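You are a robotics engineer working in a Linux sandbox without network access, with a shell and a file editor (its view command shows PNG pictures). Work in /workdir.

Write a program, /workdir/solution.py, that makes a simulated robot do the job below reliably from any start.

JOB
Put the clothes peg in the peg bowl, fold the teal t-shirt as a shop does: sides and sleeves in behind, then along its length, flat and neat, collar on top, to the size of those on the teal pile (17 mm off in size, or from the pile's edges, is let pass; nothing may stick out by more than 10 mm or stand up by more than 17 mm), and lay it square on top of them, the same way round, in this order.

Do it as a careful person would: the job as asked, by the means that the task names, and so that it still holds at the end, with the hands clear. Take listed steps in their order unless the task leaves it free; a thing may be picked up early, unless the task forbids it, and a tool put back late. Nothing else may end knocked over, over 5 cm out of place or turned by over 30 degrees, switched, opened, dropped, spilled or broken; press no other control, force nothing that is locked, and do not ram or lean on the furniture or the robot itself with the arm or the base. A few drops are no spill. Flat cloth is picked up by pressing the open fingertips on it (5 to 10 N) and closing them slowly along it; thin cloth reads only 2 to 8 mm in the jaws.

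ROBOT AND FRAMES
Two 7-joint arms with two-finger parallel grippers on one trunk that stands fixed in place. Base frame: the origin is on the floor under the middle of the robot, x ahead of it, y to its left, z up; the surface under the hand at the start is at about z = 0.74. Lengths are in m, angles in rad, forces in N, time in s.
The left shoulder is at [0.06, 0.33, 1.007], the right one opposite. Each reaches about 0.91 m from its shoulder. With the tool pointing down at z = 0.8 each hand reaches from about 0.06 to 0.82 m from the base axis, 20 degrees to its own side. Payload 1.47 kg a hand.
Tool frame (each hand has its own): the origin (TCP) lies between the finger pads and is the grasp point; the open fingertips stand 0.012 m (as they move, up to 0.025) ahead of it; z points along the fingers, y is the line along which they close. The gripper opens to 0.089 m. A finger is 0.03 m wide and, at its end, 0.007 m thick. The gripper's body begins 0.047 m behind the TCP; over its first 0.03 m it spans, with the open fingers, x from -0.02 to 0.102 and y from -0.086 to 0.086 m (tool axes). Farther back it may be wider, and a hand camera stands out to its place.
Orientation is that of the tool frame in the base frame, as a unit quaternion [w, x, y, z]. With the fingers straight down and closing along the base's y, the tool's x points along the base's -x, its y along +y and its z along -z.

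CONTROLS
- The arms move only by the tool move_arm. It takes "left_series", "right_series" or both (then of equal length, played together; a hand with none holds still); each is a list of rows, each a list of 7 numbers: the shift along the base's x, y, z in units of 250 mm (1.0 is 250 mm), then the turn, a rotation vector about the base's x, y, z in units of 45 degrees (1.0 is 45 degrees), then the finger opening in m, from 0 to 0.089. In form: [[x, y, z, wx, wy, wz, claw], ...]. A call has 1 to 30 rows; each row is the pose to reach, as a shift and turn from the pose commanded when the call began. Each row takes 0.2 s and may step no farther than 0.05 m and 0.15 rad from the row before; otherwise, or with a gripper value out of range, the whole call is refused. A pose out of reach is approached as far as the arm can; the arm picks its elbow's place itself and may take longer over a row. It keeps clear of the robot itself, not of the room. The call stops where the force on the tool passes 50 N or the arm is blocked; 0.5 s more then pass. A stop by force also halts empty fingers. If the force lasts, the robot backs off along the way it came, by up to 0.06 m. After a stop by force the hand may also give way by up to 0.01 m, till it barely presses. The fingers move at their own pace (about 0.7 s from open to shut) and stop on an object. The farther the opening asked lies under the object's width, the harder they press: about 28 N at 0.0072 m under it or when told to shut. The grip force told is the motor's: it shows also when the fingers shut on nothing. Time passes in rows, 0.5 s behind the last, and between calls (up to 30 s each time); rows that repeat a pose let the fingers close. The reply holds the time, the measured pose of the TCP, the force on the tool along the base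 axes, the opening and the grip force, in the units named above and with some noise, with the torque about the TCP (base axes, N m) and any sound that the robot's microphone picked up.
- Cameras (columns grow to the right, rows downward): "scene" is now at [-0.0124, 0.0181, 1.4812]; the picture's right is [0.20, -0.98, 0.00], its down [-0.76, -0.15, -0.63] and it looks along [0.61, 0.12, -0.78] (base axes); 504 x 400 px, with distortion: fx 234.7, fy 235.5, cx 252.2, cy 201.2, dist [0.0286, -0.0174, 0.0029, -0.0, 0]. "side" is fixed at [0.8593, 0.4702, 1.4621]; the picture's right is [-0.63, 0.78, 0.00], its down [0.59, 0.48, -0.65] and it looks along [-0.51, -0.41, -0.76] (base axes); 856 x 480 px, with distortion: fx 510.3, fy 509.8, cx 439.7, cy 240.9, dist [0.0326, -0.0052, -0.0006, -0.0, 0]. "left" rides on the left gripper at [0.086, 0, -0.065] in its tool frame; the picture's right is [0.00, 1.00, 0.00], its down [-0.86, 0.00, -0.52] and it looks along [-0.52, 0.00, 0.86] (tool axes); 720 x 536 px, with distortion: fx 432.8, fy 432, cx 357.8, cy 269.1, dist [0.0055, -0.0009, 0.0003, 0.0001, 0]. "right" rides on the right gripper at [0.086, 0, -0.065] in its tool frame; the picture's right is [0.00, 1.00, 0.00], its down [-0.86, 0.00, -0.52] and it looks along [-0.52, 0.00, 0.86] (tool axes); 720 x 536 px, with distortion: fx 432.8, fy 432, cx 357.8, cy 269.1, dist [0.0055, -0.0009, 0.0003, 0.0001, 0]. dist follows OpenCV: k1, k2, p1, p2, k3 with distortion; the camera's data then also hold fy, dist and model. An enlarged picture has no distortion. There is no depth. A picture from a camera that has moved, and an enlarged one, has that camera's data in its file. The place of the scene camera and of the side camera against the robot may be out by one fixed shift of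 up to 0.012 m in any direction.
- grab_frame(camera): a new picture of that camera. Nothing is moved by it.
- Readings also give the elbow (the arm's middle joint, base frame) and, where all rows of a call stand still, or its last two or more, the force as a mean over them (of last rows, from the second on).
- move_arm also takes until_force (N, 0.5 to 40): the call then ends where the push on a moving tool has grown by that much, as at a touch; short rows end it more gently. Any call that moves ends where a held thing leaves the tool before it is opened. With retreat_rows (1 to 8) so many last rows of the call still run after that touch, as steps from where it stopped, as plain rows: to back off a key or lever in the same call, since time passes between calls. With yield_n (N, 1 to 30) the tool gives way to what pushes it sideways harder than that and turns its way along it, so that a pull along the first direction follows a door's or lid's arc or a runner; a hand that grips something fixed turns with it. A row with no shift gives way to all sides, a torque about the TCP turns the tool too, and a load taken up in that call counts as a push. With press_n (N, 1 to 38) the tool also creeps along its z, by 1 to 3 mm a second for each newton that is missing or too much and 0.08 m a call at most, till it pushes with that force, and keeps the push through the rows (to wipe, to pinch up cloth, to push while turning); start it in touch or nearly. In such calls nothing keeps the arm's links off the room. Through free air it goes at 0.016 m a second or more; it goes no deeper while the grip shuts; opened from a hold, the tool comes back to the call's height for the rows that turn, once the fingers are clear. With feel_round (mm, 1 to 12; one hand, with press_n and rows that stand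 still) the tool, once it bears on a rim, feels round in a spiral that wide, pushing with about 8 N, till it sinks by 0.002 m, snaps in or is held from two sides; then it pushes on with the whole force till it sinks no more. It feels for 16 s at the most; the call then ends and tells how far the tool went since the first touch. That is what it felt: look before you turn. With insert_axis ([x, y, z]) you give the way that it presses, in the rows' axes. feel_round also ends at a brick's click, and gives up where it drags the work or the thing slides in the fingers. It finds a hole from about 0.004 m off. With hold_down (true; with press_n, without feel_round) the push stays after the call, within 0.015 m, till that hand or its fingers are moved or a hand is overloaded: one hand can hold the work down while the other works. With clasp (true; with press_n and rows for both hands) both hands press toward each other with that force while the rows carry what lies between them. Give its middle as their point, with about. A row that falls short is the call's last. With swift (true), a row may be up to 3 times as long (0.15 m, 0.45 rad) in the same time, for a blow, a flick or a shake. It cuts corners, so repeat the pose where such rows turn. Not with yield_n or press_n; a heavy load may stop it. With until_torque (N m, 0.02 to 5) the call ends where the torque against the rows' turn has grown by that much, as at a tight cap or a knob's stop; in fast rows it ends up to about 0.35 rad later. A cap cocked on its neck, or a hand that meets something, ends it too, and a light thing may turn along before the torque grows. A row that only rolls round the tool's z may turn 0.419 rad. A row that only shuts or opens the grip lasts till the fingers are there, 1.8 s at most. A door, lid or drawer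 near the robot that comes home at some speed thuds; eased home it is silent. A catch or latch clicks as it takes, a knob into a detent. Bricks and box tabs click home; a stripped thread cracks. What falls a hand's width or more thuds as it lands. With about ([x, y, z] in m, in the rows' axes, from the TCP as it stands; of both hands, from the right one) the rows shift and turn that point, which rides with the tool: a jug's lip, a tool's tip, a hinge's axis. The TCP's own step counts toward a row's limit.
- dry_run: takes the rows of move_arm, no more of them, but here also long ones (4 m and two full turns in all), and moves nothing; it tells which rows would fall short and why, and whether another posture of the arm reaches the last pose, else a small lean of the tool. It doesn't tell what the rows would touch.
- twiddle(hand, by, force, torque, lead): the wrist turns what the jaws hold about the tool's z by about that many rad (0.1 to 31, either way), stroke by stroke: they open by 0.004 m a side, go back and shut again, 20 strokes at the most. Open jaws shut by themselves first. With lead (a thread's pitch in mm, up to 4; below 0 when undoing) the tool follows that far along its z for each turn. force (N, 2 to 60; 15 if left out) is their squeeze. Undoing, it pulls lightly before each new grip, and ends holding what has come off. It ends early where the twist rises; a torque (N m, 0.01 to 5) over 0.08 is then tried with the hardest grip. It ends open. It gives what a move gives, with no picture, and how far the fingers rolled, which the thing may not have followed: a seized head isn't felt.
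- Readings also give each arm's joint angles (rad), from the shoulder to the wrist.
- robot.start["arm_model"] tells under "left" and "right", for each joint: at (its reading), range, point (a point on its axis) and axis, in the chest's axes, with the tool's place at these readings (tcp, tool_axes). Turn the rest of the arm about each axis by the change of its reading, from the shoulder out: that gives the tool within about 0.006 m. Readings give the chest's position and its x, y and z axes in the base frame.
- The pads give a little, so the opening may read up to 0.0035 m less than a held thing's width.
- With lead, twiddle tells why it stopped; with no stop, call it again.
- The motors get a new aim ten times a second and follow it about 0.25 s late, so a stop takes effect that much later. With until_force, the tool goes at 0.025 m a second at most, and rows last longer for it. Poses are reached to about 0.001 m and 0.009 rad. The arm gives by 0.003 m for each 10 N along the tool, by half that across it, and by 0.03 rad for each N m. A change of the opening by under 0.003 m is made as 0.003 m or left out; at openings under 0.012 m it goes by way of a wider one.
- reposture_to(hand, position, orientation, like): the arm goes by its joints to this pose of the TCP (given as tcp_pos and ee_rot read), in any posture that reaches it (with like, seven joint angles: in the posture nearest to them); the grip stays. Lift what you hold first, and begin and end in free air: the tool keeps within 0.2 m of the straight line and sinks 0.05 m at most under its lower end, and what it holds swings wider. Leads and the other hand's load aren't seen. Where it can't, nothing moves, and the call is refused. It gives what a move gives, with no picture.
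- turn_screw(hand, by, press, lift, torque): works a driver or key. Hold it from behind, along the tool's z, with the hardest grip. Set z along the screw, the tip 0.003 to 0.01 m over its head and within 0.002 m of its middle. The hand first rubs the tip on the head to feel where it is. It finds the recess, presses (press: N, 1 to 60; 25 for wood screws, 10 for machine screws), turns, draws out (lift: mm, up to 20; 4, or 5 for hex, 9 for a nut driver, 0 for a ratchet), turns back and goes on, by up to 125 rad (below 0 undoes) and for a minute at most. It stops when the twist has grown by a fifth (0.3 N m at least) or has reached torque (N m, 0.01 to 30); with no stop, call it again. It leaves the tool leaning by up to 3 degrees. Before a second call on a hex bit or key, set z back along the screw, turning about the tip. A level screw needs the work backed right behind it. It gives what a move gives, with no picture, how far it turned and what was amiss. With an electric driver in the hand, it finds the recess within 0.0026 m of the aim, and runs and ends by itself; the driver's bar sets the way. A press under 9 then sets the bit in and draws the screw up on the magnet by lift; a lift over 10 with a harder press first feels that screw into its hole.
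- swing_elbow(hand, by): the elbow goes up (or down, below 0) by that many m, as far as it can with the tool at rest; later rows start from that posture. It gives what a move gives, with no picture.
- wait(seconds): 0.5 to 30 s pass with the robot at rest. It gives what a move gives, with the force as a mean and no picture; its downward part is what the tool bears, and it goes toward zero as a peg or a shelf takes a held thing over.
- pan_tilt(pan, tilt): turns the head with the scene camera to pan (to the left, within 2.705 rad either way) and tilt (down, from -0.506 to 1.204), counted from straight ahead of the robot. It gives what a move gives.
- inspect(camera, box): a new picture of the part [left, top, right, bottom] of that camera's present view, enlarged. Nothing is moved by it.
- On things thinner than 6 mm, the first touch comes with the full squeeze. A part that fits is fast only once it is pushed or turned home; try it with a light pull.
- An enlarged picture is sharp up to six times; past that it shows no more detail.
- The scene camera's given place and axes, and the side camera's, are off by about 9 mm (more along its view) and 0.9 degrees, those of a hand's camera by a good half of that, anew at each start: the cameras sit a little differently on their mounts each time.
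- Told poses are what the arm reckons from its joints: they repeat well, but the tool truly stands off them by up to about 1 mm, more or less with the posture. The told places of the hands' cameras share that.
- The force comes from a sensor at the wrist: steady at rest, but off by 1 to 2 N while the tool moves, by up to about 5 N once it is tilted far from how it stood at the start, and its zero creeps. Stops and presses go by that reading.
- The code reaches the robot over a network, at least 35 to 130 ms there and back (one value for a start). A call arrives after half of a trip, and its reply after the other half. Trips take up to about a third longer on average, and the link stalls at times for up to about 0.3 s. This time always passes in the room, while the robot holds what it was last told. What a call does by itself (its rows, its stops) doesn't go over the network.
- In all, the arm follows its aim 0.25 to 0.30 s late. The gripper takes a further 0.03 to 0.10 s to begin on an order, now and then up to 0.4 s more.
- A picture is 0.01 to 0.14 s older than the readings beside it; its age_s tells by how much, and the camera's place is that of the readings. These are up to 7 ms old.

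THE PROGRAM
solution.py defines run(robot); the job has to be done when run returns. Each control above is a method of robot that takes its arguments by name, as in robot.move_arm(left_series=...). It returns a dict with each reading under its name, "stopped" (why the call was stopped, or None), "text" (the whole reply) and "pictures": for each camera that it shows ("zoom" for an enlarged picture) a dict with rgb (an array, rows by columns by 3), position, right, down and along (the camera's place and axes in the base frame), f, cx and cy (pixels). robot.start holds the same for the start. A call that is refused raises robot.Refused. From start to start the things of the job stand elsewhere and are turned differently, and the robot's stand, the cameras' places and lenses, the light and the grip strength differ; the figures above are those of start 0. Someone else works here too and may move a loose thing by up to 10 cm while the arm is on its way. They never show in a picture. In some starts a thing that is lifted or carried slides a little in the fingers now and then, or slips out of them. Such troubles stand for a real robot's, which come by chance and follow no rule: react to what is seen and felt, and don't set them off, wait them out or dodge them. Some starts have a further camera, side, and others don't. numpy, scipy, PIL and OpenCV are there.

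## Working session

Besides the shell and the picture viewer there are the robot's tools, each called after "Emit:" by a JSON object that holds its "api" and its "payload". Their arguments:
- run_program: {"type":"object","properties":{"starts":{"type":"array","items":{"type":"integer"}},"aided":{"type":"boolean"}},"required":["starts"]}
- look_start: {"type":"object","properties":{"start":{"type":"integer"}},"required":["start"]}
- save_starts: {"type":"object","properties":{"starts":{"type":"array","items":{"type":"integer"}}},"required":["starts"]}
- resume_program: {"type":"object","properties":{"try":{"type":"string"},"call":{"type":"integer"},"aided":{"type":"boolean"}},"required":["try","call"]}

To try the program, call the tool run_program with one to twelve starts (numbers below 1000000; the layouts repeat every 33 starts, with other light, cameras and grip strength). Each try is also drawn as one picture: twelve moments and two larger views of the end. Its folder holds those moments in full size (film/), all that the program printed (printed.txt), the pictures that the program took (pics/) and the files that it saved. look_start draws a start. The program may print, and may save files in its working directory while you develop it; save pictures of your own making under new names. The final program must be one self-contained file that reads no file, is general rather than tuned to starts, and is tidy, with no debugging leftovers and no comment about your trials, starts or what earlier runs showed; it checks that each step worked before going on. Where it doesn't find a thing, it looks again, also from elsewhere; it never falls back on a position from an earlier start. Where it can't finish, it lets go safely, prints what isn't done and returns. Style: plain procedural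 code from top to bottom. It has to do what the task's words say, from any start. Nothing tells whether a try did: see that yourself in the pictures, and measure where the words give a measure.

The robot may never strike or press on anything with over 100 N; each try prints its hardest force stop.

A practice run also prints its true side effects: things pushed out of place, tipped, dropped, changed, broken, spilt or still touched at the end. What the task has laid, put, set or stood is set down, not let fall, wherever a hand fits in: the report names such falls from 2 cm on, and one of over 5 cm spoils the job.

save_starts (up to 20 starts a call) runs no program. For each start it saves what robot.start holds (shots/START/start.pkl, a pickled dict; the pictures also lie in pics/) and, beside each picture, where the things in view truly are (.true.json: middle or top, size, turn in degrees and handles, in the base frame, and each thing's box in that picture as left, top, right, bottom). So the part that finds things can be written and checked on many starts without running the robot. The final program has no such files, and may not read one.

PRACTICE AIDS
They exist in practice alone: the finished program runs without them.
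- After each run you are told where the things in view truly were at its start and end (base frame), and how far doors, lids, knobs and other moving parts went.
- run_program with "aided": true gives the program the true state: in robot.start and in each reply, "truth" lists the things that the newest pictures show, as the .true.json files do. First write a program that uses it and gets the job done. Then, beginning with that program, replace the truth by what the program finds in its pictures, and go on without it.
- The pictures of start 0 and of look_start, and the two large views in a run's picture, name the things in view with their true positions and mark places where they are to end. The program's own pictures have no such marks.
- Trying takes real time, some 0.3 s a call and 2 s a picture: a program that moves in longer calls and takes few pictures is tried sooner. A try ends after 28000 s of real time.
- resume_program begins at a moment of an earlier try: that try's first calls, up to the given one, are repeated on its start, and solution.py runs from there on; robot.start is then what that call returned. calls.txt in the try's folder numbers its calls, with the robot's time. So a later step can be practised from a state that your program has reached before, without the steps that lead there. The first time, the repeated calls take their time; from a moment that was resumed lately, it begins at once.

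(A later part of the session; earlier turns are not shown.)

```bash
cd /workdir && cat src/a_base.py src/b_see.py
```

```text
"""Put the clothes peg in its bowl, fold the teal t-shirt and lay it on the pile.

Lengths are in metres, angles in degrees. A heading is a direction on the table, counted from +x toward +y.
"""
from types import SimpleNamespace

import cv2
import numpy as np
from scipy import ndimage
from scipy.optimize import least_squares
from scipy.spatial import cKDTree
from scipy.spatial.transform import Rotation

HANDS = ("left", "right")
SIDE = {"left": 1, "right": -1}
SHOULDER = {hand: np.array([0.06, 0.33 * SIDE[hand], 1.007]) for hand in HANDS}
WRIST_NEAR, WRIST_FAR = 0.235, 0.628        # usable distance from shoulder to wrist
CAMERA_AT = np.array([0.086, 0.0, -0.065])  # hand camera in the tool frame
CAMERA_PITCH = 31.2
TIP = 0.024                                 # fingertips ahead of the TCP, jaws near shut
OPEN = 0.089
TABLE_Z = 0.74
UP = np.array([0.0, 0.0, 1.0])

PILE_HEIGHT, BOWL_HEIGHT, BOWL_RADIUS = 0.042, 0.044, 0.063

ME = SimpleNamespace(robot=None, now=None, claw=None, mount=None, table=None, bowl=None, pile=None)


class Unfinished(Exception):
    """A step of the job that could not be done."""


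# ---------------------------------------------------------------- geometry

def toward(heading):
    return np.array([np.cos(np.radians(heading)), np.sin(np.radians(heading))])


def heading_of(vector):
    return float(np.degrees(np.arctan2(vector[1], vector[0])))


def wrap(angle, period=360):
    return (angle + period / 2) % period - period / 2


def length(vector):
    return np.linalg.norm(vector, axis=-1)


def at(xy, height):
    """The point that high above the table."""
    return np.array([xy[0], xy[1], TABLE_Z + height])


def to_world(frame, points):
    """Frames are (x, y, heading); their own axes run along the heading and to its left."""
    axes = np.array([toward(frame[2]), toward(frame[2] + 90)])
    return np.asarray(points) @ axes + frame[:2]


def to_frame(frame, points):
    axes = np.array([toward(frame[2]), toward(frame[2] + 90)])
    return (np.asarray(points)[..., :2] - frame[:2]) @ axes.T


def spin(angle):
    return Rotation.from_euler("z", angle, degrees=True)


def swing(heading, angle):
    """The turn that swings hanging fingertips toward a heading."""
    return Rotation.from_rotvec(np.radians(angle) * np.append(toward(heading - 90), 0))


def down(yaw, pitch=0.0):
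    """Fingers down, closing across yaw, with the camera on that side and the tips swung toward it."""
    return swing(yaw, pitch) * spin(yaw) * Rotation.from_euler("x", 180, degrees=True)


# ---------------------------------------------------------------- arms

def other(hand):
    return HANDS[hand == "left"]


def bearing(hand, point):
    return heading_of(np.asarray(point)[:2] - SHOULDER[hand][:2])


def distance(hand, point):
    return length(np.asarray(point)[..., :2] - SHOULDER[hand][:2])


def wrist_span(hand, tip, turn):
    axis = turn.apply(UP)
    arm = tip - (0.247 + TIP) * axis - SHOULDER[hand]
    along = arm @ axis
    return np.hypot(along, length(arm - along * axis) - 0.076)


def leaned(hand, tip, turn, most=85):
    """The tool's turn, leaned along the arm as little as brings the fingertips within reach."""
    heading = bearing(hand, tip)
    for angle in np.arange(0, most + 1, 2):
        tried = swing(heading, angle) * turn
        if wrist_span(hand, tip, tried) <= WRIST_FAR:
            break
    return tried


def easy_yaw(hand, point, yaw):
    """Of the two yaws with the same closing line, the one with the camera away from the shoulder."""
    heading = bearing(hand, point)
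    return heading + wrap(yaw - heading, 180)


def command(name, **arguments):
    reply = getattr(ME.robot, name)(**arguments)
    if "left_tcp_pos" in reply:
        ME.now = reply
    return reply


def turn_of(hand):
    w, x, y, z = ME.now[hand + "_ee_rot"]
    return Rotation.from_quat([x, y, z, w])


def tip_of(hand):
    return np.array(ME.now[hand + "_tcp_pos"]) + TIP * turn_of(hand).apply(UP)


def force_on(hand):
    return np.array(ME.now[hand + "_contact_force"])


def jaws(hand):
    return ME.now[hand + "_grip_width"]


def pose(tip=None, turn=None, claw=None):
    """A way point of the fingertips; what is left out stays as it was."""
    return tip, turn, claw


def rows_for(ways, step, turn_step):
    """Cut each hand's way points into equally many rows of (TCP, turn, opening)."""
    last = {hand: (tip_of(hand), turn_of(hand), ME.claw[hand]) for hand in ways}
    rows = {hand: [] for hand in ways}
    for index in range(max(map(len, ways.values()))):
        goal, count = {}, 1
        for hand, way in ways.items():
            given = way[min(index, len(way) - 1)]
            goal[hand] = [old if new is None else new for old, new in zip(last[hand], given)]
            angle = (goal[hand][1] * last[hand][1].inv()).magnitude()
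            shift = length(goal[hand][0] - last[hand][0]) + TIP * angle
            count = max(count, int(np.ceil(shift / step)), int(np.ceil(angle / turn_step)))
        for hand in ways:
            (tip0, turn0, _), (tip1, turn1, claw) = last[hand], goal[hand]
            rotation = (turn1 * turn0.inv()).as_rotvec()
            for part in np.arange(1, count + 1) / count:
                turn = Rotation.from_rotvec(rotation * part) * turn0
                rows[hand].append((tip0 + (tip1 - tip0) * part - TIP * turn.apply(UP), turn, claw))
        last = goal
    return rows


def move(ways, step=0.042, **options):
    """Run the fingertips of one or both hands through way points. True if they all arrive."""
    rows = rows_for(ways, step, 0.38 if options.get("swift") else 0.135)
    for first in range(0, len(next(iter(rows.values()))), 30):
        series = {}
        for hand in ways:
            origin, back = np.array(ME.now[hand + "_tcp_pos"]), turn_of(hand).inv()
            part = rows[hand][first:first + 30]
            series[hand + "_series"] = [
                [*map(float, (tcp - origin) / 0.25), *map(float, (turn * back).as_rotvec() / (np.pi / 4)), float(claw)]
                for tcp, turn, claw in part]
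            ME.claw[hand] = part[-1][2]
        reply = command("move_arm", **series, **options)
        if reply["stopped"] or "out of reach" in reply["text"]:
            return False
    return True


def travel(hand, tip, turn):
    """Go through free air to a pose, arriving with the elbow up and all joints far from their ends."""
    sign, heading = -SIDE[hand], bearing(hand, tip)
    roll = wrap(heading - heading_of((swing(heading, -lean_of(turn, heading)) * turn).apply([1, 0, 0])))
    like = [sign * np.radians(heading), 0.0, 0.0, 1.4, 0.0, 1.4, sign * np.radians(roll)]
    x, y, z, w = map(float, turn.as_quat())
    try:
        reply = command("reposture_to", hand=hand, position=[*map(float, tip - TIP * turn.apply(UP))],
                        orientation=[w, x, y, z], like=[*map(float, like)])
        if not reply["stopped"]:
            return True
    except ME.robot.Refused:
        pass
    return move({hand: [pose(tip, turn)]})


def lean_of(turn, heading):
    axis = turn.apply(UP)
    return np.degrees(np.arctan2(axis[:2] @ toward(heading), -axis[2]))


def parking(hand):
    return np.array([0.22, 0.60 * SIDE[hand]])


def park(hand):
    """Stand a hand beside the robot, out of the way and out of the head's view."""
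    travel(hand, at(parking(hand), 0.27), down(45 * SIDE[hand]))


# ---------------------------------------------------------------- pictures

def picture(camera):
    """A new picture, with a hand camera's place corrected for how it sits on its mount."""
    return remounted(camera, ME.robot.grab_frame(camera=camera)["pictures"][camera], ME.mount.get(camera, np.zeros(6)))


def remounted(camera, told, error):
    axes = np.array([told["right"], told["down"], told["along"]])
    lens = np.array([[told["f"], 0, told["cx"]], [0, told.get("fy", told["f"]), told["cy"]], [0, 0, 1]])
    return SimpleNamespace(camera=camera, told=told, rgb=told["rgb"], lens=lens,
                           dist=np.array(told.get("dist", np.zeros(5)), float),
                           place=np.array(told["position"]) + error[:3] @ axes,
                           axes=Rotation.from_rotvec(error[3:]).as_matrix().T @ axes)


def project(view, points):
    local = (np.asarray(points) - view.place) @ view.axes.T
    depth = np.maximum(local[..., 2], 1e-3)
    x, y = np.clip(local[..., 0] / depth, -1.6, 1.6), np.clip(local[..., 1] / depth, -1.6, 1.6)
    k1, k2, p1, p2, k3 = view.dist
    r2 = x * x + y * y
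    gain = 1 + r2 * (k1 + r2 * (k2 + r2 * k3))
    bent = np.stack([x * gain + 2 * p1 * x * y + p2 * (r2 + 2 * x * x),
                     y * gain + 2 * p2 * x * y + p1 * (r2 + 2 * y * y)], -1)
    return bent * np.diag(view.lens)[:2] + view.lens[:2, 2]


def rays(view, pixels):
    flat = cv2.undistortPoints(np.asarray(pixels, float).reshape(-1, 1, 2), view.lens, view.dist).reshape(-1, 2)
    return np.column_stack([flat, np.ones(len(flat))]) @ view.axes


def on_level(view, pixels, height):
    """Where pixels lie on a level that high above the table."""
    ray = rays(view, pixels)
    return (view.place + ray * (TABLE_Z + height - view.place[2]) / ray[:, 2:])[:, :2]


def look(hand, spot, yaw=None, height=0.48):
    """A picture from above a spot, the hand camera looking straight down if the arm reaches that."""
    yaw = bearing(hand, spot) if yaw is None else yaw
    heading = bearing(hand, spot)
    for slant in range(0, 50, 4):
        turn = swing(heading, slant) * down(yaw, CAMERA_PITCH)
        camera = at(spot, 0) - height * swing(heading, slant).apply(-UP)
        tip = camera + turn.apply(TIP * UP - CAMERA_AT)
        if wrist_span(hand, tip, turn) <= WRIST_FAR:
            break
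    travel(hand, tip, turn)
    if ME.claw[hand] < OPEN:
        move({hand: [pose(claw=OPEN)]})
    return picture(hand)


def begin(robot):
    ME.robot, ME.now, ME.mount = robot, robot.start, {}
    ME.claw = {hand: jaws(hand) for hand in HANDS}


# ---------------------------------------------------------------- seeing

def tints(view):
    """Per pixel: how much greener, bluer and brighter than the table's wood it is, as logarithms."""
    logs = np.log(cv2.GaussianBlur(view.rgb.astype(np.float32), (0, 0), 0.7) + 6)
    tint = np.dstack([logs[..., 1] - logs[..., 0], logs[..., 2] - logs[..., 0], logs.mean(2)])
    warm = tint[(tint[..., 0] < -0.08) & (tint[..., 1] < -0.22) & (tint[..., 1] < tint[..., 0] - 0.1)]
    if len(warm) < 500:
        return tint - np.array([-0.21, -0.5, 5.0], np.float32)
    return tint - np.median(warm[warm[:, 2] >= np.percentile(warm[:, 2], 35)], axis=0)


def unhidden(view):
    """The pixels that a hand camera's own open fingers leave free, or all pixels of the head camera."""
    rows, columns = np.indices(view.rgb.shape[:2])
    if view.camera not in HANDS:
        return rows >= 0
    x, y = (columns - view.lens[0, 2]) / view.lens[0, 0], (rows - view.lens[1, 2]) / view.lens[1, 1]
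    return (y < 0.17) | (np.abs(x) < 0.39) | (np.abs(x) > 0.68 + 0.6 * (y - 0.17))


def plan_view(view, middle, reach, cell, height=0.0):
    """The picture as a square map round a spot: tints, and which cells show teal cloth, white, or anything."""
    steps = np.arange(-reach, reach, cell)
    points = np.stack(np.meshgrid(middle[0] + steps, middle[1] + steps, [TABLE_Z + height], indexing="ij"), -1)[:, :, 0]
    pixels = project(view, points).astype(np.float32)
    tint = cv2.remap(tints(view), pixels, None, cv2.INTER_LINEAR)
    seen = cv2.remap(unhidden(view).astype(np.float32), pixels, None, cv2.INTER_LINEAR) > 0.99
    green, blue, bright = np.moveaxis(tint, 2, 0)
    return SimpleNamespace(xy=points[..., :2], cell=cell, seen=seen, green=green, blue=blue, bright=bright,
                           teal=seen & (green > 0.47) & (blue > 0.6),
                           white=seen & (green > 0.05) & (green <= 0.47) & (blue > 0.2) & (bright > -0.5),
                           wood=seen & (np.abs(green) < 0.09) & (np.abs(blue) < 0.2) & (bright > -0.6))


def disc(radius):
    return cv2.getStructuringElement(cv2.MORPH_ELLIPSE, (2 * int(round(radius)) + 1,) * 2)


def opened(mask, radius):
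    return cv2.morphologyEx(mask.astype(np.uint8), cv2.MORPH_OPEN, disc(radius)) > 0


def closed(mask, radius):
    return cv2.morphologyEx(mask.astype(np.uint8), cv2.MORPH_CLOSE, disc(radius)) > 0


def grown(mask, radius):
    return cv2.dilate(mask.astype(np.uint8), disc(radius)) > 0


def blobs(mask, cell, least):
    """The connected parts of a mask with at least that area, largest first."""
    count, labels, stats, _ = cv2.connectedComponentsWithStats(mask.astype(np.uint8))
    order = sorted(range(1, count), key=lambda label: -stats[label, cv2.CC_STAT_AREA])
    return [labels == label for label in order if stats[label, cv2.CC_STAT_AREA] * cell ** 2 >= least]


def border(chart, blob):
    cells = max(cv2.findContours(blob.astype(np.uint8), cv2.RETR_EXTERNAL, cv2.CHAIN_APPROX_NONE)[0], key=len)[:, 0]
    return chart.xy[cells[:, 1], cells[:, 0]]


def box(frame, size):
    return SimpleNamespace(frame=np.array(frame, float), size=np.array(size, float))


def outside(area, points):
    """How far points lie outside a box; below zero inside it."""
    over = np.abs(to_frame(area.frame, points)) - area.size / 2
    return length(np.maximum(over, 0)) + np.minimum(over.max(-1), 0)


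def smallest_box(points, heading):
    """The least rectangle round points, with the one of its four headings that is nearest to the given one."""
    angle = cv2.minAreaRect(np.float32(points * 1000))[2]
    frame = np.array([0, 0, heading + wrap(angle - heading, 90)])
    local = to_frame(frame, points)
    return box([*to_world(frame, (local.max(0) + local.min(0)) / 2), frame[2]], np.ptp(local, axis=0))


def find_table(chart):
    tops = blobs(opened(ndimage.binary_fill_holes(closed(chart.wood, 2)), 0.05 / chart.cell), chart.cell, 0.2)
    if not tops:
        return None
    table = smallest_box(chart.xy[tops[0]], 0)
    local = to_frame(table.frame, chart.xy[tops[0]])
    ends = []
    for axis in (0, 1):
        lanes = np.round(local[:, 1 - axis] / 0.02)
        ends.append(np.percentile([(-local[lanes == lane, axis].min(), local[lanes == lane, axis].max())
                                   for lane in np.unique(lanes)], 60, axis=0) * [-1, 1])
    return box([*to_world(table.frame, np.mean(ends, axis=1)), table.frame[2]], np.ptp(ends, axis=1))


def find_bowl(chart, table, hidden=False):
    """The middle of a round pale patch inside a reddish rim, which may be partly hidden."""
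    pale = chart.seen & (chart.blue > 0.16) & (chart.green <= 0.4) & (chart.bright > -0.75)
    for blob in blobs(opened(pale & (outside(table, chart.xy) < 0.03), 0.009 / chart.cell), chart.cell, 0.003):
        edge = border(chart, blob)
        reddish = grown(chart.seen & (chart.green < -0.05) & (chart.blue < 0.05), max(1, 0.004 / chart.cell))
        rim = edge[reddish[tuple(np.round((edge - chart.xy[0, 0]) / chart.cell).astype(int).T)]]
        middle, radius = cv2.minEnclosingCircle(np.float32(edge * 1000))
        circle = np.append(middle, radius) / 1000
        if len(rim) > 0.3 * len(edge):
            circle = least_squares(lambda c: length(rim - c[:2]) - c[2], circle, loss="cauchy", f_scale=0.002).x
        elif chart.cell < 0.003:
            continue
        share = ndimage.binary_fill_holes(blob).sum() * chart.cell ** 2 / (np.pi * circle[2] ** 2)
        if 0.042 < circle[2] < 0.072 and share > (0.4 if hidden else 0.65) \
                and np.median(chart.green[grown(blob, 0.008 / chart.cell) & ~blob]) < 0.1:
            return circle[:2]
    return None


def find_print(chart, table):
    """The points of the largest white patch that is set in teal cloth."""
    for blob in blobs(opened(chart.white & (outside(table, chart.xy) < 0), 0.004 / chart.cell), chart.cell, 0.0015):
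        around = grown(blob, 0.016 / chart.cell) & ~grown(blob, 0.008 / chart.cell)
        if chart.teal[around].mean() > 0.55 and blob.sum() * chart.cell ** 2 < 0.008:
            return chart.xy[blob]
    return None


def pegness(chart):
    """How much darker and yellower than the wood round it each cell is."""
    score = np.where(chart.seen, -chart.blue - 0.6 * chart.bright, 0).astype(np.float32)
    weight = chart.wood.astype(np.float32)
    sigma = 0.025 / chart.cell
    usual = cv2.GaussianBlur(score * weight, (0, 0), sigma) / (cv2.GaussianBlur(weight, (0, 0), sigma) + 1e-3)
    return score - usual


def find_peg(chart, table, bowl):
    """A slim dark bar of a peg's size on the bare table, as a box."""
    bare = (outside(table, chart.xy) < -0.006) & (length(chart.xy - bowl) > 0.066) & chart.seen
    bare &= ~grown(chart.green > 0.25, 0.004 / chart.cell)
    score = np.where(bare, pegness(chart), 0)
    best, peg = 0, None
    for blob in blobs(closed(score > 0.16, 0.004 / chart.cell), chart.cell, 0.0003):
        points = chart.xy[blob]
        spread, axes = np.linalg.eigh(np.cov(points.T))
        wide, long = np.sqrt(12 * spread)
        worth = np.mean(score[blob] + np.maximum(-chart.blue[blob], 0)) * np.exp(
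            -((long - 0.075) / 0.025) ** 2 - ((wide - 0.02) / 0.015) ** 2)
        if worth > max(best, 0.04):
            best, peg = worth, box([*points.mean(0), heading_of(axes[:, 1])], [long, wide])
    return peg
```

```bash
cd /workdir && cat src/c_calib.py src/d_cloth.py src/e_peg.py dev/dbg.py dev/x4.py dev/b.sh
```

```text
# ---------------------------------------------------------------- camera mounts

def ray_gaps(first, second, pixels1, pixels2):
    """By how much the rays through paired pixels miss each other at a likely height above the table."""
    gap, lower = (on_level(first, pixels1, height) - on_level(second, pixels2, height) for height in (0.03, 0.005))
    slope = np.column_stack([gap - lower, np.full(len(gap), 0.0003)])
    gap = np.column_stack([gap, np.zeros(len(gap))])
    return gap - slope * (np.sum(gap * slope, 1) / np.sum(slope ** 2, 1))[:, None]


def landmarks(view):
    """Distinct spots in a hand camera's picture that lie on or near the table."""
    grey = np.log(view.rgb.astype(np.float32).mean(2) + 10)
    grey = np.uint8(np.clip(128 + 250 * (grey - cv2.GaussianBlur(grey, (0, 0), 12)), 0, 255))
    spots, looks = cv2.SIFT_create(2500, contrastThreshold=0.025).detectAndCompute(grey, np.uint8(unhidden(view)))
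    return np.array([spot.pt for spot in spots]), looks


def mount_error(views):
    """The shift and turn of a hand camera on its mount that make its pictures agree with each other."""
    found, pairs = [landmarks(view) for view in views], []
    for i in range(len(views)):
        for j in range(i):
            matches = [(a.queryIdx, a.trainIdx) for a, b in cv2.BFMatcher().knnMatch(found[i][1], found[j][1], k=2)
                       if a.distance < 0.8 * b.distance]
            if matches:
                pixels = [found[k][0][index] for k, index in zip((i, j), np.transpose(matches))]
                near = length(on_level(views[i], pixels[0], 0.02) - on_level(views[j], pixels[1], 0.02)) < 0.05
                if near.any():
                    pairs.append((i, j, pixels[0][near], pixels[1][near]))
    if sum(len(pair[2]) for pair in pairs) < 30:
        return None

    def gaps(error):
        fixed = [remounted(view.camera, view.told, error) for view in views]
        return np.vstack([ray_gaps(fixed[i], fixed[j], a, b) for i, j, a, b in pairs])

    error, usual = np.zeros(6), np.repeat([0.004, 0.007], 3)
    for scale in (0.008, 0.004, 0.002, 0.001, 0.0007, 0.0007):
        weights = 1 / (1 + (length(gaps(error)) / scale) ** 2)
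        error = least_squares(lambda e: np.append(gaps(e) * weights[:, None], 0.001 * e / usual), error, x_scale=usual).x
    ME.dbg = (len(weights), (weights > 0.5).sum())
    return error if (weights > 0.5).sum() >= 20 and np.all(np.abs(error) < 4 * usual) else None


# ---------------------------------------------------------------- handling cloth

def cloth_outline(view, near, height=0.004):
    """The border of the teal cloth nearest to a spot, and whether the picture shows all of it."""
    chart = plan_view(view, near, 0.55, 0.0015, height)
    cloth = ndimage.binary_fill_holes(closed(chart.teal | (opened(chart.white, 3) & grown(chart.teal, 30)), 1))
    parts = blobs(opened(cloth, 2), chart.cell, 0.004)
    if not parts:
        return None, False
    part = min(parts, key=lambda blob: np.percentile(length(chart.xy[blob] - near), 10))
    border = max(cv2.findContours(part.astype(np.uint8), cv2.RETR_EXTERNAL, cv2.CHAIN_APPROX_NONE)[0], key=len)[:, 0]
    return chart.xy[border[:, 1], border[:, 0]], bool(chart.seen[grown(part, 3)].all())


def extreme(outline, near, heading, within=0.06):
    """The outline's point round a spot that lies farthest along a heading."""
    gaps = length(outline - near)
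    close = outline[gaps < max(within, gaps.min() + 0.02)]
    depth = close @ toward(heading)
    return close[depth > depth.max() - 0.002].mean(0)


def holds(hand):
    return ME.claw[hand] == 0 and jaws(hand) > 0.0012


def pinch(hand, edge, inward, bite=0.022, width=0.04, press=5, yaw=None, height=0.0):
    """Set one fingertip on the cloth, that far in from its edge, and shut the other against it."""
    into = np.append(toward(inward), 0)
    tip = at(edge, height + 0.009) + into * (bite - width / 2)
    turn = leaned(hand, tip, down(easy_yaw(hand, edge, inward + 90) if yaw is None else yaw))
    travel(hand, tip + 0.11 * UP, turn)
    move({hand: [pose(tip + 0.05 * UP, turn, width), pose(tip)]})
    closing = [pose(tip + into * (width - max(gap, 0.004)) / 2, claw=gap) for gap in np.linspace(width, 0, 5)[1:]]
    move({hand: [pose(tip)] * 3 + closing}, press_n=press)
    return holds(hand)


# ---------------------------------------------------------------- survey

def head_survey():
    """The table and roughly where the things on it are, as the head camera shows them."""
    pan, tilt = ME.robot.start["head pan, tilt"]
    for turn, nod in ((0, 0), (-0.35, 0), (0.35, 0), (0, 0.2)):
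        if turn or nod:
            command("pan_tilt", pan=float(pan + turn), tilt=float(min(tilt + nod, 1.2)))
        view = picture("scene")
        low, high = (plan_view(view, (0.7, 0.2), 1.2, 0.004, height) for height in (0.0, 0.04))
        table = find_table(low)
        bowl, patch = (None, None) if table is None else (find_bowl(high, table), find_print(high, table))
        if bowl is not None and patch is not None:
            return table, bowl, patch.mean(0)
    raise Unfinished("the table with the bowl and the pile was not found")


def calibrate(hand, spot):
    """Work out how the hand's camera sits from pictures of one spot, and return these corrected."""
    spot = spot + (SHOULDER[hand][:2] - spot) * max(0, 1 - 0.58 / distance(hand, spot))
    frame, views = np.array([*spot, bearing(hand, spot)]), []
    stands = (((0, 0.07), -65, 0.40), ((-0.13, 0), 0, 0.52), ((0, -0.07), 65, 0.40), ((0.04, 0), 0, 0.32),
              ((-0.05, 0.1), -30, 0.45), ((-0.05, -0.1), 30, 0.45))
    for offset, yaw, height in stands:
        views.append(look(hand, to_world(frame, offset), frame[2] + yaw, height))
        error = mount_error(views) if len(views) >= 4 else None
        if error is not None:
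            ME.mount[hand] = error
            break
    return [remounted(hand, view.told, ME.mount.get(hand, np.zeros(6))) for view in views]


def true_front(table, views):
    """The table, moved so that its front edge lies where the hand cameras show it."""
    points = []
    for view in views:
        chart = plan_view(view, view.place[:2], 0.5, 0.003)
        wood = opened(chart.wood, 4)
        edge = wood & grown(opened(chart.seen & ~chart.wood & (chart.green < 0.3), 6), 2)
        local = to_frame(table.frame, chart.xy[edge])
        points.append(local[np.abs(local[:, 0] + table.size[0] / 2) < 0.04])
    along, across = np.vstack(points).T
    if len(along) < 100:
        return table
    offset, slope = least_squares(lambda line: np.append(line[0] + line[1] * across - along, 0.1 * line[1]),
                                  [np.median(along), 0], loss="cauchy", f_scale=0.003).x
    front = np.array([*to_world(table.frame, [offset, 0]), table.frame[2] - np.degrees(slope)])
    return box([*to_world(front, [table.size[0] / 2, 0]), front[2]], table.size)


def nearer_hand(*points):
    return min(HANDS, key=lambda hand: max(max(distance(hand, p), 1.0 - distance(hand, p) * 1.2) for p in points))


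def square_up(outline, heading):
    """The box round an oblong outline, turned to lie along its two long sides."""
    area = smallest_box(outline, heading)
    local = to_frame(area.frame, outline)
    sides = [local[(np.abs(local[:, 0]) < 0.33 * area.size[0]) & (side * local[:, 1] > 0)] for side in (1, -1)]
    frame = area.frame + [0, 0, np.degrees(np.mean([np.polyfit(*side.T, 1)[0] for side in sides]))]
    local = to_frame(frame, outline)
    return box([*to_world(frame, (local.max(0) + local.min(0)) / 2), frame[2]], np.ptp(local, axis=0))


def measure_pile(near):
    """The top shirt of the pile as a box, headed from its print toward its collar."""
    for attempt in range(5):
        hand = nearer_hand(near)
        view = look(hand, near, None, 0.40 + 0.02 * attempt)
        chart = plan_view(view, near, 0.35, 0.001, PILE_HEIGHT - 0.008)
        patch = find_print(chart, box([*near, 0], [0.5, 0.5]))
        if patch is None:
            near = head_survey()[2]
            continue
        spot = patch.mean(0)
        axis = np.linalg.eigh(np.cov(patch.T))[1][:, 1]
        guess = max((box([*(spot + 0.072 * way), heading_of(way)], [0.22, 0.18]) for way in (axis, -axis)),
                    key=lambda area: chart.teal[outside(area, chart.xy) < 0].mean())
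        cloth = opened(closed(chart.teal | chart.white, 2) & (outside(guess, chart.xy) < 0.016), 7)
        pile = square_up(border(chart, blobs(cloth, chart.cell, 0)[0]), guess.frame[2])
        if length(pile.frame[:2] - near) < 0.035 and chart.seen[outside(pile, chart.xy) < 0.004].all():
            return pile
        near = pile.frame[:2]
    raise Unfinished("the pile could not be measured")


def survey():
    for hand in HANDS:
        park(hand)
    table, ME.bowl, patch = head_survey()
    views = calibrate("right", (patch + ME.bowl) / 2)
    park("right")
    views += calibrate("left", patch + [0, 0.12])
    park("left")
    ME.table = true_front(table, views)
    ME.pile = measure_pile(patch + 0.07 * toward(table.frame[2]))


# ---------------------------------------------------------------- the peg

def clear_way(hand):
    """Park the other hand unless it stands parked."""
    if length(tip_of(other(hand))[:2] - parking(other(hand))) > 0.03:
        park(other(hand))


def spot_bowl(hand):
    """Look at the bowl from above, note its place, and tell whether the peg lies in it."""
    for _ in range(3):
        view = look(hand, ME.bowl - 0.03 * toward(bearing(hand, ME.bowl)), None, 0.38)
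        middle = find_bowl(plan_view(view, ME.bowl, 0.25, 0.0015, BOWL_HEIGHT), ME.table)
        if middle is not None:
            ME.bowl = middle
            chart = plan_view(view, middle, 0.06, 0.001, 0.012)
            inside = length(chart.xy - middle) < 0.044
            wooden = inside & (chart.blue < np.percentile(chart.blue[inside], 70) - 0.3)
            return bool(blobs(closed(wooden, 3), chart.cell, 0.0003))
        park(hand)
        ME.bowl = head_survey()[1]
    raise Unfinished("the bowl was not found")


def spot_peg():
    """Where the peg lies: from the head camera, or else from the hands' cameras over the table."""
    for hand in HANDS:
        clear_way(hand)
    peg = find_peg(plan_view(picture("scene"), ME.table.frame[:2], 0.85, 0.003, 0.006), ME.table, ME.bowl)
    for hand, spot in (("right", (0.45, -0.1)), ("left", (0.45, 0.3)), ("right", (0.5, -0.45)), ("left", (0.5, 0.65))):
        if peg is None:
            clear_way(hand)
            peg = find_peg(plan_view(look(hand, np.array(spot)), spot, 0.45, 0.002, 0.006), ME.table, ME.bowl)
    return peg


def pick_peg(hand, peg):
    """Take the peg across its middle, looking at it once more from close above."""
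    for _ in range(4):
        spot = peg.frame[:2]
        turn = leaned(hand, at(spot, 0.003), down(easy_yaw(hand, spot, peg.frame[2])))
        travel(hand, at(spot, 0.13), turn)
        peg = find_peg(plan_view(picture(hand), spot, 0.16, 0.001, 0.008), ME.table, ME.bowl)
        if peg is None:
            return False
        if length(peg.frame[:2] - spot) < 0.03:
            break
    spot = peg.frame[:2]
    turn = leaned(hand, at(spot, 0.003), down(easy_yaw(hand, spot, peg.frame[2])))
    move({hand: [pose(at(spot, 0.08), turn, 0.036), pose(at(spot, 0.03))]})
    move({hand: [pose(at(spot, 0.0035))]}, step=0.015, until_force=6)
    if tip_of(hand)[2] < TABLE_Z + 0.008:
        move({hand: [pose(claw=0.0)]})
    move({hand: [pose(at(spot, 0.085))]})
    return ME.claw[hand] == 0 and 0.008 < jaws(hand) < 0.024


def set_in_bowl(hand):
    """Carry the held peg over the bowl, lower it till it touches and let go."""
    for _ in range(3):
        spot = ME.bowl
        turn = leaned(hand, at(spot, 0.005), down(bearing(hand, spot)))
        move({hand: [pose(at(spot, 0.085), turn)]})
        middle = find_bowl(plan_view(picture(hand), spot, 0.2, 0.0015, BOWL_HEIGHT), ME.table, hidden=True)
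        ME.bowl = middle if middle is not None else head_survey()[1]
        if length(ME.bowl - spot) < 0.02:
            break
    if jaws(hand) > 0.008:
        move({hand: [pose(at(ME.bowl, 0.085)), pose(at(ME.bowl, 0.055))]})
        move({hand: [pose(at(ME.bowl, 0.003))]}, step=0.02, until_force=3)
        move({hand: [pose(claw=0.028)]})
        move({hand: [pose(at(ME.bowl, 0.13))]})


def stow_peg():
    for _ in range(6):
        peg = spot_peg()
        hand = nearer_hand(ME.bowl, ME.bowl if peg is None else peg.frame[:2])
        clear_way(hand)
        if spot_bowl(hand):
            return
        if peg is not None and pick_peg(hand, peg):
            set_in_bowl(hand)
            if spot_bowl(hand):
                return
        if ME.claw[hand] < OPEN:
            move({hand: [pose(claw=OPEN)]})
        park(hand)
    raise Unfinished("the peg is not in the bowl")


# ---- DEV
import os, re, builtins, time, pickle
RUN = int(re.findall(r'runs/(\d+)_', os.getcwd())[0]) if 'runs/' in os.getcwd() else 0
START = int(re.findall(r'start(\d+)', os.getcwd())[0]) if 'start' in os.getcwd() else 0
T0 = time.time(); TR = {}
def log(*a):
    if 'runs' not in os.getcwd(): return builtins.print(*a)
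    with open('log.txt', 'a') as f: builtins.print(*[np.round(x, 3).tolist() if isinstance(x, np.ndarray) else (round(x, 4) if isinstance(x, float) else x) for x in a], file=f)
def say(tag='', hs=HANDS):
    r = ME.now
    ex = [l[:170] for l in r['text'].split('\n') if not l.startswith(('time', 'left_', 'right_', 'chest', 'head', 'taken')) and 'joints allow' not in l]
    log(f"[{time.time()-T0:.0f}s sim {r['time']:.1f}] {tag}", ' | '.join(f"{h[0]} {np.round(tip_of(h),3).tolist()} F{np.round(force_on(h),1).tolist()} w{jaws(h)}" for h in hs), ex or '')
def picture(camera):
    r = ME.robot.grab_frame(camera=camera)
    for t in r.get('truth') or []: TR[t['name'] + ('' if t['name'] != 'folded teal t-shirt' or t['centre'][2] > 0.76 else ' low')] = t
    return remounted(camera, r['pictures'][camera], ME.mount.get(camera, np.zeros(6)))
def tshirt(tag=''):
    t = TR.get('teal t-shirt')
    if t: log('   T', tag, t['own_corners'], t['neck'], t['lies_open'], t['top_z'])
    return t
_command = command
def command(name, **a):
    try: r = _command(name, **a)
    except ME.robot.Refused as e:
        log('REFUSED', name, str(e)[:300]); raise
    if name in ('move_arm', 'reposture_to') and ('out of reach' in r['text'] or (r['stopped'] and 'until_force' not in a)): say('!! ' + name)
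    return r
def run(robot):
    begin(robot)
    survey(); say('survey'); log('mount',{h:np.round(np.append(e[:3]*1000,np.degrees(e[3:])),2).tolist() for h,e in ME.mount.items()})
    P=TR.get('folded teal t-shirt'); log('table',ME.table.frame,ME.table.size,'pile',ME.pile.frame,ME.pile.size,'err',P and ME.pile.frame-[*P['centre'][:2],P['yaw']+90])
    stow_peg(); say('peg'); log(ME.bowl-TR['peg bowl']['centre'][:2],TR['clothes peg'])
    pickle.dump(dict(table=ME.table,pile=ME.pile,bowl=ME.bowl,mount=ME.mount),open('lay.pkl','wb'))
#!/bin/bash
# b.sh exp.py : src/*.py + dbg + experiment -> solution.py
cd /workdir; cat src/*.py dev/dbg.py "$@" > solution.py; python3 -m py_compile solution.py
```

```bash
cd /workdir && dev/b.sh dev/x4.py && cat dev/x2.py dev/x3.py off.py tv.py mont.py
```

```text
def m58():
    ME.mount={'left':np.array([.0029,.0016,0,*np.radians([-.29,-.06,-.2])]),'right':np.array([-.0061,.0014,0,*np.radians([.43,-.13,.4])])}
def zoom(cam,c,r,h=0.0):
    v=TR.get('v'+cam) if cam=='side' else None
    if v is None: v=TR['v'+cam]=picture(cam)
    uv=project(v,np.array([[c[0]+a,c[1]+b,TABLE_Z+h] for a in(-r,r) for b in(-r,r)])); H,W=v.rgb.shape[:2]
    ME.robot.inspect(camera=cam,box=[int(max(0,uv[:,0].min())),int(max(0,uv[:,1].min())),int(min(W,uv[:,0].max())),int(min(H,uv[:,1].max()))])
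def stretch(limit=0.05,df=2.0):
    u=tip_of('left')-tip_of('right'); u/=length(u); f0=(force_on('left')-force_on('right'))@u
    for i in range(int(limit/0.008)):
        move({'left':[pose(tip_of('left')+0.008*u)]}); say('str')
        if (force_on('left')-force_on('right'))@u<f0-df: break
    return length(tip_of('left')-tip_of('right'))
def run(robot):
    begin(robot); m58(); V=RUN-24
    park('right')
    v=look('left',(0.5,0.1),0); o,whole=cloth_outline(v,np.array([0.45,0.1])); t=tshirt()
    A,B=[np.array(c[:2]) for c in t['own_corners'][:2]]; hd=heading_of(B-A)
    A=extreme(o,A,hd-135); B=extreme(o,B,hd-45); hd=heading_of(B-A); log(A,B,hd)
    body=np.array(toward(hd+90))
    if V==0: G={'right':(A,hd+45,0.016,45),'left':(B,hd+135,0.016,-45)}
    if V==1: G={'right':(A-0.004*body,hd,0.02,90),'left':(B-0.004*body,hd+180,0.02,-90)}
    if V==2: G={'right':(A,hd+90,0.014,0),'left':(B,hd+90,0.014,0)}
    T={}
    for h in ('right','left'):
        e,inw,bite,fin=G[h]
        log(pinch(h,e,inw,bite=bite)); say('pinch',[h])
        y0=heading_of(turn_of(h).apply([1,0,0])); y1=easy_yaw(h,[0.6,0.09+0.15*SIDE[h]],fin+90); T[h]=down(y1); log(y0,y1)
    fr=np.array([0.38,0.09,0]); span=0.26
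    def both(u,z,lean=0):
        out={}
        for h in HANDS:
            tip=at(to_world(fr,[u,SIDE[h]*span/2]),z); out[h]=pose(tip,leaned(h,tip,swing(0,lean)*T[h]))
        return out
    def path(pts): 
        w=[both(*p) for p in pts]; return {h:[x[h] for x in w] for h in HANDS}
    move({h:[pose(tip_of(h)+0.15*UP)] for h in HANDS})
    move(path([(0.15,0.35),(0.3,0.49,20)])); say('up')
    span=stretch(0.06,1.5)-0.003; fr[1]=tip_of('right')[1]+span/2
    picture('scene'); tshirt()
    move(path([(0.46,0.49,30)]),step=0.03); command('wait',seconds=0.8)
    move(path([(0.44,0.44,30),(0.34,0.34,30),(0.22,0.22,25),(0.10,0.09,20),(0.04,0.03,20),(0,0.005,20)]),step=0.035); say('laid'); zoom('side',(0.42,0.09),0.17)
    move({h:[pose(tip_of(h)+0.01*np.append(toward(135*SIDE[h]),0),claw=0.024),pose(tip_of(h)+0.03*np.append(toward(135*SIDE[h]),0.2)),pose(tip_of(h)+0.05*np.append(toward(135*SIDE[h]),2))] for h in HANDS})
    park('right'); look('left',(0.6,0.09),0); tshirt()
"""offline helpers: from off import *"""
import glob,json,sys,pickle,os
for _f in sorted(glob.glob('/workdir/src/*.py')): exec(compile(open(_f).read(),_f,'exec'))
from mont import mont
def load(f,err=None):
    p=json.load(open(f[:-4]+'.json')); p={k:(np.array(v) if isinstance(v,list) else v) for k,v in p.items()}
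    p['rgb']=cv2.imread(f)[...,::-1].copy()
    return remounted(f[:-4].split('_')[-1],p,np.zeros(6) if err is None else np.array(err))
def rect(view,c,r,px=500,h=0.0,gain=1.3,grid=0.05):
    res=2*r/px; s=-np.arange(-r,r,res)[:px]
    X,Y=np.meshgrid(c[0]+s,c[1]+s,indexing='ij')
    uv=project(view,np.stack([X,Y,np.full_like(X,0.74+h)],-1)).astype(np.float32)
    im=cv2.remap(view.rgb[...,::-1].copy(),uv,None,cv2.INTER_CUBIC); im=(255*(im/255.)**(1/gain)).astype(np.uint8)
    f=lambda p:(int(round((c[1]+r-p[1])/res)),int(round((c[0]+r-p[0])/res)))
    if grid:
        for x in np.arange(np.ceil((c[0]-r)/grid)*grid,c[0]+r,grid):
            cv2.putText(im,f'{x:.2f}',(0,f((x,0))[1]+4),0,0.35,(0,0,160),1)
            for y in np.arange(np.ceil((c[1]-r)/grid)*grid,c[1]+r,grid): cv2.circle(im,f((x,y)),1,(0,0,255),-1)
        for y in np.arange(np.ceil((c[1]-r)/grid)*grid,c[1]+r,grid): cv2.putText(im,f'{y:.2f}'.replace('0.','.'),(f((0,y))[0]-10,px-4),0,0.35,(0,0,160),1)
    return im,f
def poly(im,f,pts,col=(0,255,255),closed_=True): cv2.polylines(im,[np.array([f(p) for p in pts],np.int32)],closed_,col,1,cv2.LINE_AA)
def dbox(im,f,b,col=(0,255,255)): poly(im,f,to_world(b.frame,np.array([[1,1],[1,-1],[-1,-1],[-1,1]])*b.size/2),col)
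def true_of(s):
    th={}
    for f in glob.glob(f'/workdir/shots/{s%33}/pics/*.true.json')+glob.glob(f'/workdir/shots/{s%33+33}/pics/*.true.json'):
        for t in json.load(open(f))['things']: th[t['name']+(' low' if t['name'].startswith('folded') and t['centre'][2]<0.76 else '')]=t
    return th
"""tv.py cx cy r px cols files... : rectified views (start-58 mounts if 58 in path)"""
from off import *
c=list(map(float,sys.argv[1:3])); r=float(sys.argv[3]); px=int(sys.argv[4]); ims=[]
for f in sys.argv[6:]:
    e=np.array([.0029,.0016,0,*np.radians([-.29,-.06,-.2])]) if 'start58' in f and 'left' in f else None
    if f.endswith(('left.png','right.png')): ims.append(rect(load(f,e),c,r,px,0.004)[0])
    else: im=cv2.imread(f); ims.append(cv2.resize(im,(px,im.shape[0]*px//im.shape[1]),interpolation=cv2.INTER_AREA))
mont(ims,int(sys.argv[5]),px,'v/a.png',[f.split('/')[1][:3]+':'+f.split('/')[-1][:-4] for f in sys.argv[6:]])
import cv2,numpy as np,sys
def mont(files,cols,w,out,labels=None):
    ims=[]
    for i,f in enumerate(files):
        im=cv2.imread(f) if isinstance(f,str) else f
        im=cv2.resize(im,(w,int(im.shape[0]*w/im.shape[1])),interpolation=cv2.INTER_AREA if w<im.shape[1] else cv2.INTER_CUBIC)
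        cv2.putText(im,str(labels[i] if labels else i),(3,16),0,0.55,(0,255,255),2)
        ims.append(im)
    h=max(i.shape[0] for i in ims)
    ims=[np.pad(i,((0,h-i.shape[0]),(0,0),(0,0))) for i in ims]
    while len(ims)%cols: ims.append(np.zeros_like(ims[0]))
    cv2.imwrite(out,np.vstack([np.hstack(ims[i:i+cols]) for i in range(0,len(ims),cols)]))
if __name__=='__main__':
    mont(sys.argv[4:],int(sys.argv[1]),int(sys.argv[2]),sys.argv[3],[f.split('/')[-1][:-4] for f in sys.argv[4:]])
```

Emit:
{"api": "run_program", "payload": {"starts": [13,14,17,19,20,21,24,26], "aided": true}}

```text
start 13: the program ran to its end; ended at 70 s after 44 calls; force stops 0; side effects: none; picture: runs/027_start13/film.png
truly, at the start (base frame, m): clothes peg middle [0.406, 0.039, 0.746], turned -83.0 degrees; peg bowl middle [0.34, -0.184, 0.763], turned 71.0 degrees; teal t-shirt middle [0.569, 0.187, 0.766], its own corners (two of the hem, then the upper outer ends) [[0.584, 0.176, 0.741], [0.566, 0.24, 0.741], [0.554, 0.281, 0.745], [0.614, 0.099, 0.741]], the middle of its top edge [0.598, 0.298, 0.741], 23% lying open; folded teal t-shirt middle [0.595, -0.239, 0.771], turned -79.0 degrees; folded teal t-shirt middle [0.606, -0.226, 0.75], turned -82.0 degrees
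truly, at the end (base frame, m): clothes peg middle [0.338, -0.186, 0.752], turned -152.0 degrees; peg bowl middle [0.34, -0.184, 0.763], turned 71.0 degrees; teal t-shirt middle [0.569, 0.187, 0.766], its own corners (two of the hem, then the upper outer ends) [[0.584, 0.176, 0.741], [0.566, 0.24, 0.741], [0.554, 0.281, 0.745], [0.614, 0.099, 0.741]], the middle of its top edge [0.598, 0.298, 0.741], 23% lying open; folded teal t-shirt middle [0.595, -0.239, 0.771], turned -79.0 degrees; folded teal t-shirt middle [0.606, -0.226, 0.75], turned -82.0 degrees

start 14: the program ran to its end; ended at 76 s after 48 calls; force stops 0; side effects: none; picture: runs/027_start14/film.png
truly, at the start (base frame, m): clothes peg middle [0.286, 0.172, 0.746], turned -144.0 degrees; peg bowl middle [0.286, -0.113, 0.763], turned -126.0 degrees; teal t-shirt middle [0.473, 0.4, 0.766], its own corners (two of the hem, then the upper outer ends) [[0.491, 0.398, 0.741], [0.445, 0.446, 0.741], [0.416, 0.476, 0.745], [0.554, 0.344, 0.741]], the middle of its top edge [0.446, 0.512, 0.741], 24% lying open; folded teal t-shirt middle [0.534, -0.013, 0.771], turned -118.0 degrees; folded teal t-shirt middle [0.543, -0.009, 0.75], turned -121.0 degrees
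truly, at the end (base frame, m): clothes peg middle [0.284, -0.117, 0.752], turned -136.0 degrees; peg bowl middle [0.286, -0.113, 0.763], turned -126.0 degrees; teal t-shirt middle [0.473, 0.4, 0.766], its own corners (two of the hem, then the upper outer ends) [[0.491, 0.398, 0.741], [0.445, 0.446, 0.741], [0.416, 0.476, 0.745], [0.554, 0.344, 0.741]], the middle of its top edge [0.446, 0.512, 0.741], 24% lying open; folded teal t-shirt middle [0.534, -0.013, 0.771], turned -118.0 degrees; folded teal t-shirt middle [0.543, -0.009, 0.75], turned -121.0 degrees

start 17: the program ran to its end; ended at 72 s after 46 calls; force stops 0; side effects: none; picture: runs/027_start17/film.png
truly, at the start (base frame, m): clothes peg middle [0.338, 0.175, 0.746], turned -139.0 degrees; peg bowl middle [0.344, -0.081, 0.763], turned -94.0 degrees; teal t-shirt middle [0.571, 0.261, 0.766], its own corners (two of the hem, then the upper outer ends) [[0.587, 0.251, 0.741], [0.565, 0.314, 0.741], [0.551, 0.354, 0.745], [0.62, 0.175, 0.741]], the middle of its top edge [0.594, 0.373, 0.741], 23% lying open; folded teal t-shirt middle [0.625, -0.022, 0.771], turned -103.0 degrees; folded teal t-shirt middle [0.634, -0.023, 0.75], turned -106.0 degrees
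truly, at the end (base frame, m): clothes peg middle [0.34, -0.083, 0.752], turned -139.0 degrees; peg bowl middle [0.344, -0.081, 0.763], turned -94.0 degrees; teal t-shirt middle [0.571, 0.261, 0.766], its own corners (two of the hem, then the upper outer ends) [[0.587, 0.251, 0.741], [0.565, 0.314, 0.741], [0.551, 0.354, 0.745], [0.62, 0.175, 0.741]], the middle of its top edge [0.594, 0.373, 0.741], 23% lying open; folded teal t-shirt middle [0.625, -0.022, 0.771], turned -103.0 degrees; folded teal t-shirt middle [0.634, -0.023, 0.75], turned -106.0 degrees

start 19: the program ran to its end; ended at 71 s after 44 calls; force stops 0; side effects: none; picture: runs/027_start19/film.png
truly, at the start (base frame, m): clothes peg middle [0.344, 0.404, 0.746], turned -161.0 degrees; peg bowl middle [0.329, 0.042, 0.763], turned -45.0 degrees; teal t-shirt middle [0.59, 0.333, 0.766], its own corners (two of the hem, then the upper outer ends) [[0.605, 0.321, 0.741], [0.593, 0.387, 0.741], [0.584, 0.428, 0.745], [0.627, 0.242, 0.741]], the middle of its top edge [0.629, 0.441, 0.741], 24% lying open; folded teal t-shirt middle [0.598, -0.017, 0.771], turned -67.0 degrees; folded teal t-shirt middle [0.606, -0.01, 0.75], turned -69.0 degrees
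truly, at the end (base frame, m): clothes peg middle [0.324, 0.043, 0.752], turned 133.0 degrees; peg bowl middle [0.329, 0.042, 0.763], turned -45.0 degrees; teal t-shirt middle [0.59, 0.333, 0.766], its own corners (two of the hem, then the upper outer ends) [[0.605, 0.321, 0.741], [0.593, 0.387, 0.741], [0.584, 0.428, 0.745], [0.627, 0.242, 0.741]], the middle of its top edge [0.629, 0.441, 0.741], 24% lying open; folded teal t-shirt middle [0.598, -0.017, 0.771], turned -67.0 degrees; folded teal t-shirt middle [0.606, -0.01, 0.75], turned -69.0 degrees

start 20: the program ran to its end; ended at 67 s after 46 calls; force stops 0; side effects: none; picture: runs/027_start20/film.png
truly, at the start (base frame, m): clothes peg middle [0.509, 0.198, 0.746], turned -177.0 degrees; peg bowl middle [0.498, -0.03, 0.763], turned 81.0 degrees; teal t-shirt middle [0.657, 0.331, 0.766], its own corners (two of the hem, then the upper outer ends) [[0.673, 0.321, 0.741], [0.65, 0.384, 0.741], [0.635, 0.424, 0.745], [0.709, 0.247, 0.741]], the middle of its top edge [0.678, 0.444, 0.741], 24% lying open
truly, at the end (base frame, m): clothes peg middle [0.495, -0.027, 0.752], turned 141.0 degrees; peg bowl middle [0.498, -0.03, 0.763], turned 81.0 degrees; teal t-shirt middle [0.657, 0.331, 0.766], its own corners (two of the hem, then the upper outer ends) [[0.673, 0.321, 0.741], [0.65, 0.384, 0.741], [0.635, 0.424, 0.745], [0.709, 0.247, 0.741]], the middle of its top edge [0.678, 0.444, 0.741], 24% lying open; folded teal t-shirt middle [0.785, -0.087, 0.771], turned -106.0 degrees

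start 21: the program ran to its end; ended at 70 s after 44 calls; force stops 0; side effects: none; picture: runs/027_start21/film.png
truly, at the start (base frame, m): clothes peg middle [0.386, 0.272, 0.746], turned 99.0 degrees; peg bowl middle [0.339, -0.041, 0.763], turned -90.0 degrees; teal t-shirt middle [0.593, 0.382, 0.766], its own corners (two of the hem, then the upper outer ends) [[0.612, 0.381, 0.741], [0.562, 0.425, 0.741], [0.53, 0.453, 0.745], [0.678, 0.332, 0.741]], the middle of its top edge [0.557, 0.491, 0.741], 24% lying open; folded teal t-shirt middle [0.636, 0.018, 0.771], turned -80.0 degrees; folded teal t-shirt middle [0.647, 0.03, 0.75], turned -82.0 degrees
truly, at the end (base frame, m): clothes peg middle [0.336, -0.039, 0.752], turned 127.0 degrees; peg bowl middle [0.339, -0.041, 0.763], turned -90.0 degrees; teal t-shirt middle [0.593, 0.382, 0.766], its own corners (two of the hem, then the upper outer ends) [[0.612, 0.381, 0.741], [0.562, 0.425, 0.741], [0.53, 0.453, 0.745], [0.678, 0.332, 0.741]], the middle of its top edge [0.557, 0.491, 0.741], 24% lying open; tool pack middle [0.41, -0.775, 0.752], turned -2.0 degrees; folded teal t-shirt middle [0.636, 0.018, 0.771], turned -80.0 degrees; wrapped clay block middle [0.345, -0.91, 0.759], turned -86.0 degrees; slip pot middle [0.445, -0.855, 0.76], turned -90.0 degrees; folded teal t-shirt middle [0.647, 0.03, 0.75], turned -82.0 degrees

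start 24: the program ran to its end; ended at 67 s after 44 calls; force stops 0; side effects: none; picture: runs/027_start24/film.png
truly, at the start (base frame, m): clothes peg middle [0.383, 0.081, 0.746], turned 53.0 degrees; peg bowl middle [0.407, -0.129, 0.763], turned -93.0 degrees; teal t-shirt middle [0.622, 0.206, 0.766], its own corners (two of the hem, then the upper outer ends) [[0.637, 0.195, 0.741], [0.619, 0.259, 0.741], [0.606, 0.3, 0.745], [0.668, 0.118, 0.741]], the middle of its top edge [0.65, 0.317, 0.741], 24% lying open; folded teal t-shirt middle [0.667, -0.142, 0.771], turned -86.0 degrees
truly, at the end (base frame, m): clothes peg middle [0.405, -0.129, 0.752], turned 31.0 degrees; peg bowl middle [0.407, -0.129, 0.763], turned -93.0 degrees; teal t-shirt middle [0.622, 0.206, 0.766], its own corners (two of the hem, then the upper outer ends) [[0.637, 0.195, 0.741], [0.619, 0.259, 0.741], [0.606, 0.3, 0.745], [0.668, 0.118, 0.741]], the middle of its top edge [0.65, 0.317, 0.741], 24% lying open; folded teal t-shirt middle [0.667, -0.142, 0.771], turned -86.0 degrees; folded teal t-shirt middle [0.68, -0.135, 0.75], turned -89.0 degrees

start 26: the program crashed; ended at 13 s after 9 calls; force stops 0; side effects: none; picture: runs/027_start26/film.png
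truly, at the start (base frame, m): clothes peg middle [0.348, 0.078, 0.746], turned 95.0 degrees; peg bowl middle [0.351, -0.08, 0.763], turned 98.0 degrees; teal t-shirt middle [0.588, 0.238, 0.766], its own corners (two of the hem, then the upper outer ends) [[0.603, 0.226, 0.741], [0.588, 0.291, 0.741], [0.578, 0.332, 0.745], [0.628, 0.147, 0.741]], the middle of its top edge [0.623, 0.347, 0.741], 24% lying open; folded teal t-shirt middle [0.622, -0.114, 0.771], turned -114.0 degrees; folded teal t-shirt middle [0.631, -0.109, 0.75], turned -117.0 degrees
truly, at the end (base frame, m): clothes peg middle [0.348, 0.078, 0.746], turned 95.0 degrees; peg bowl middle [0.351, -0.08, 0.763], turned 98.0 degrees; teal t-shirt middle [0.588, 0.238, 0.766], its own corners (two of the hem, then the upper outer ends) [[0.603, 0.226, 0.741], [0.588, 0.291, 0.741], [0.578, 0.332, 0.745], [0.628, 0.147, 0.741]], the middle of its top edge [0.623, 0.347, 0.741], 24% lying open
Traceback (most recent call last):
  File "solution.py", line 729, in run
    survey(); say('survey'); log('mount',{h:np.round(np.append(e[:3]*1000,np.degrees(e[3:])),2).tolist() for h,e in ME.mount.items()})
    ~~~~~~^^
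  File "solution.py", line 600, in survey
    table, ME.bowl, patch = head_survey()
                            ~~~~~~~~~~~^^
  File "solution.py", line 525, in head_survey
    raise Unfinished("the table with the bowl and the pile was not found")
<run_path>.Unfinished: the table with the bowl and the pile was not found
```

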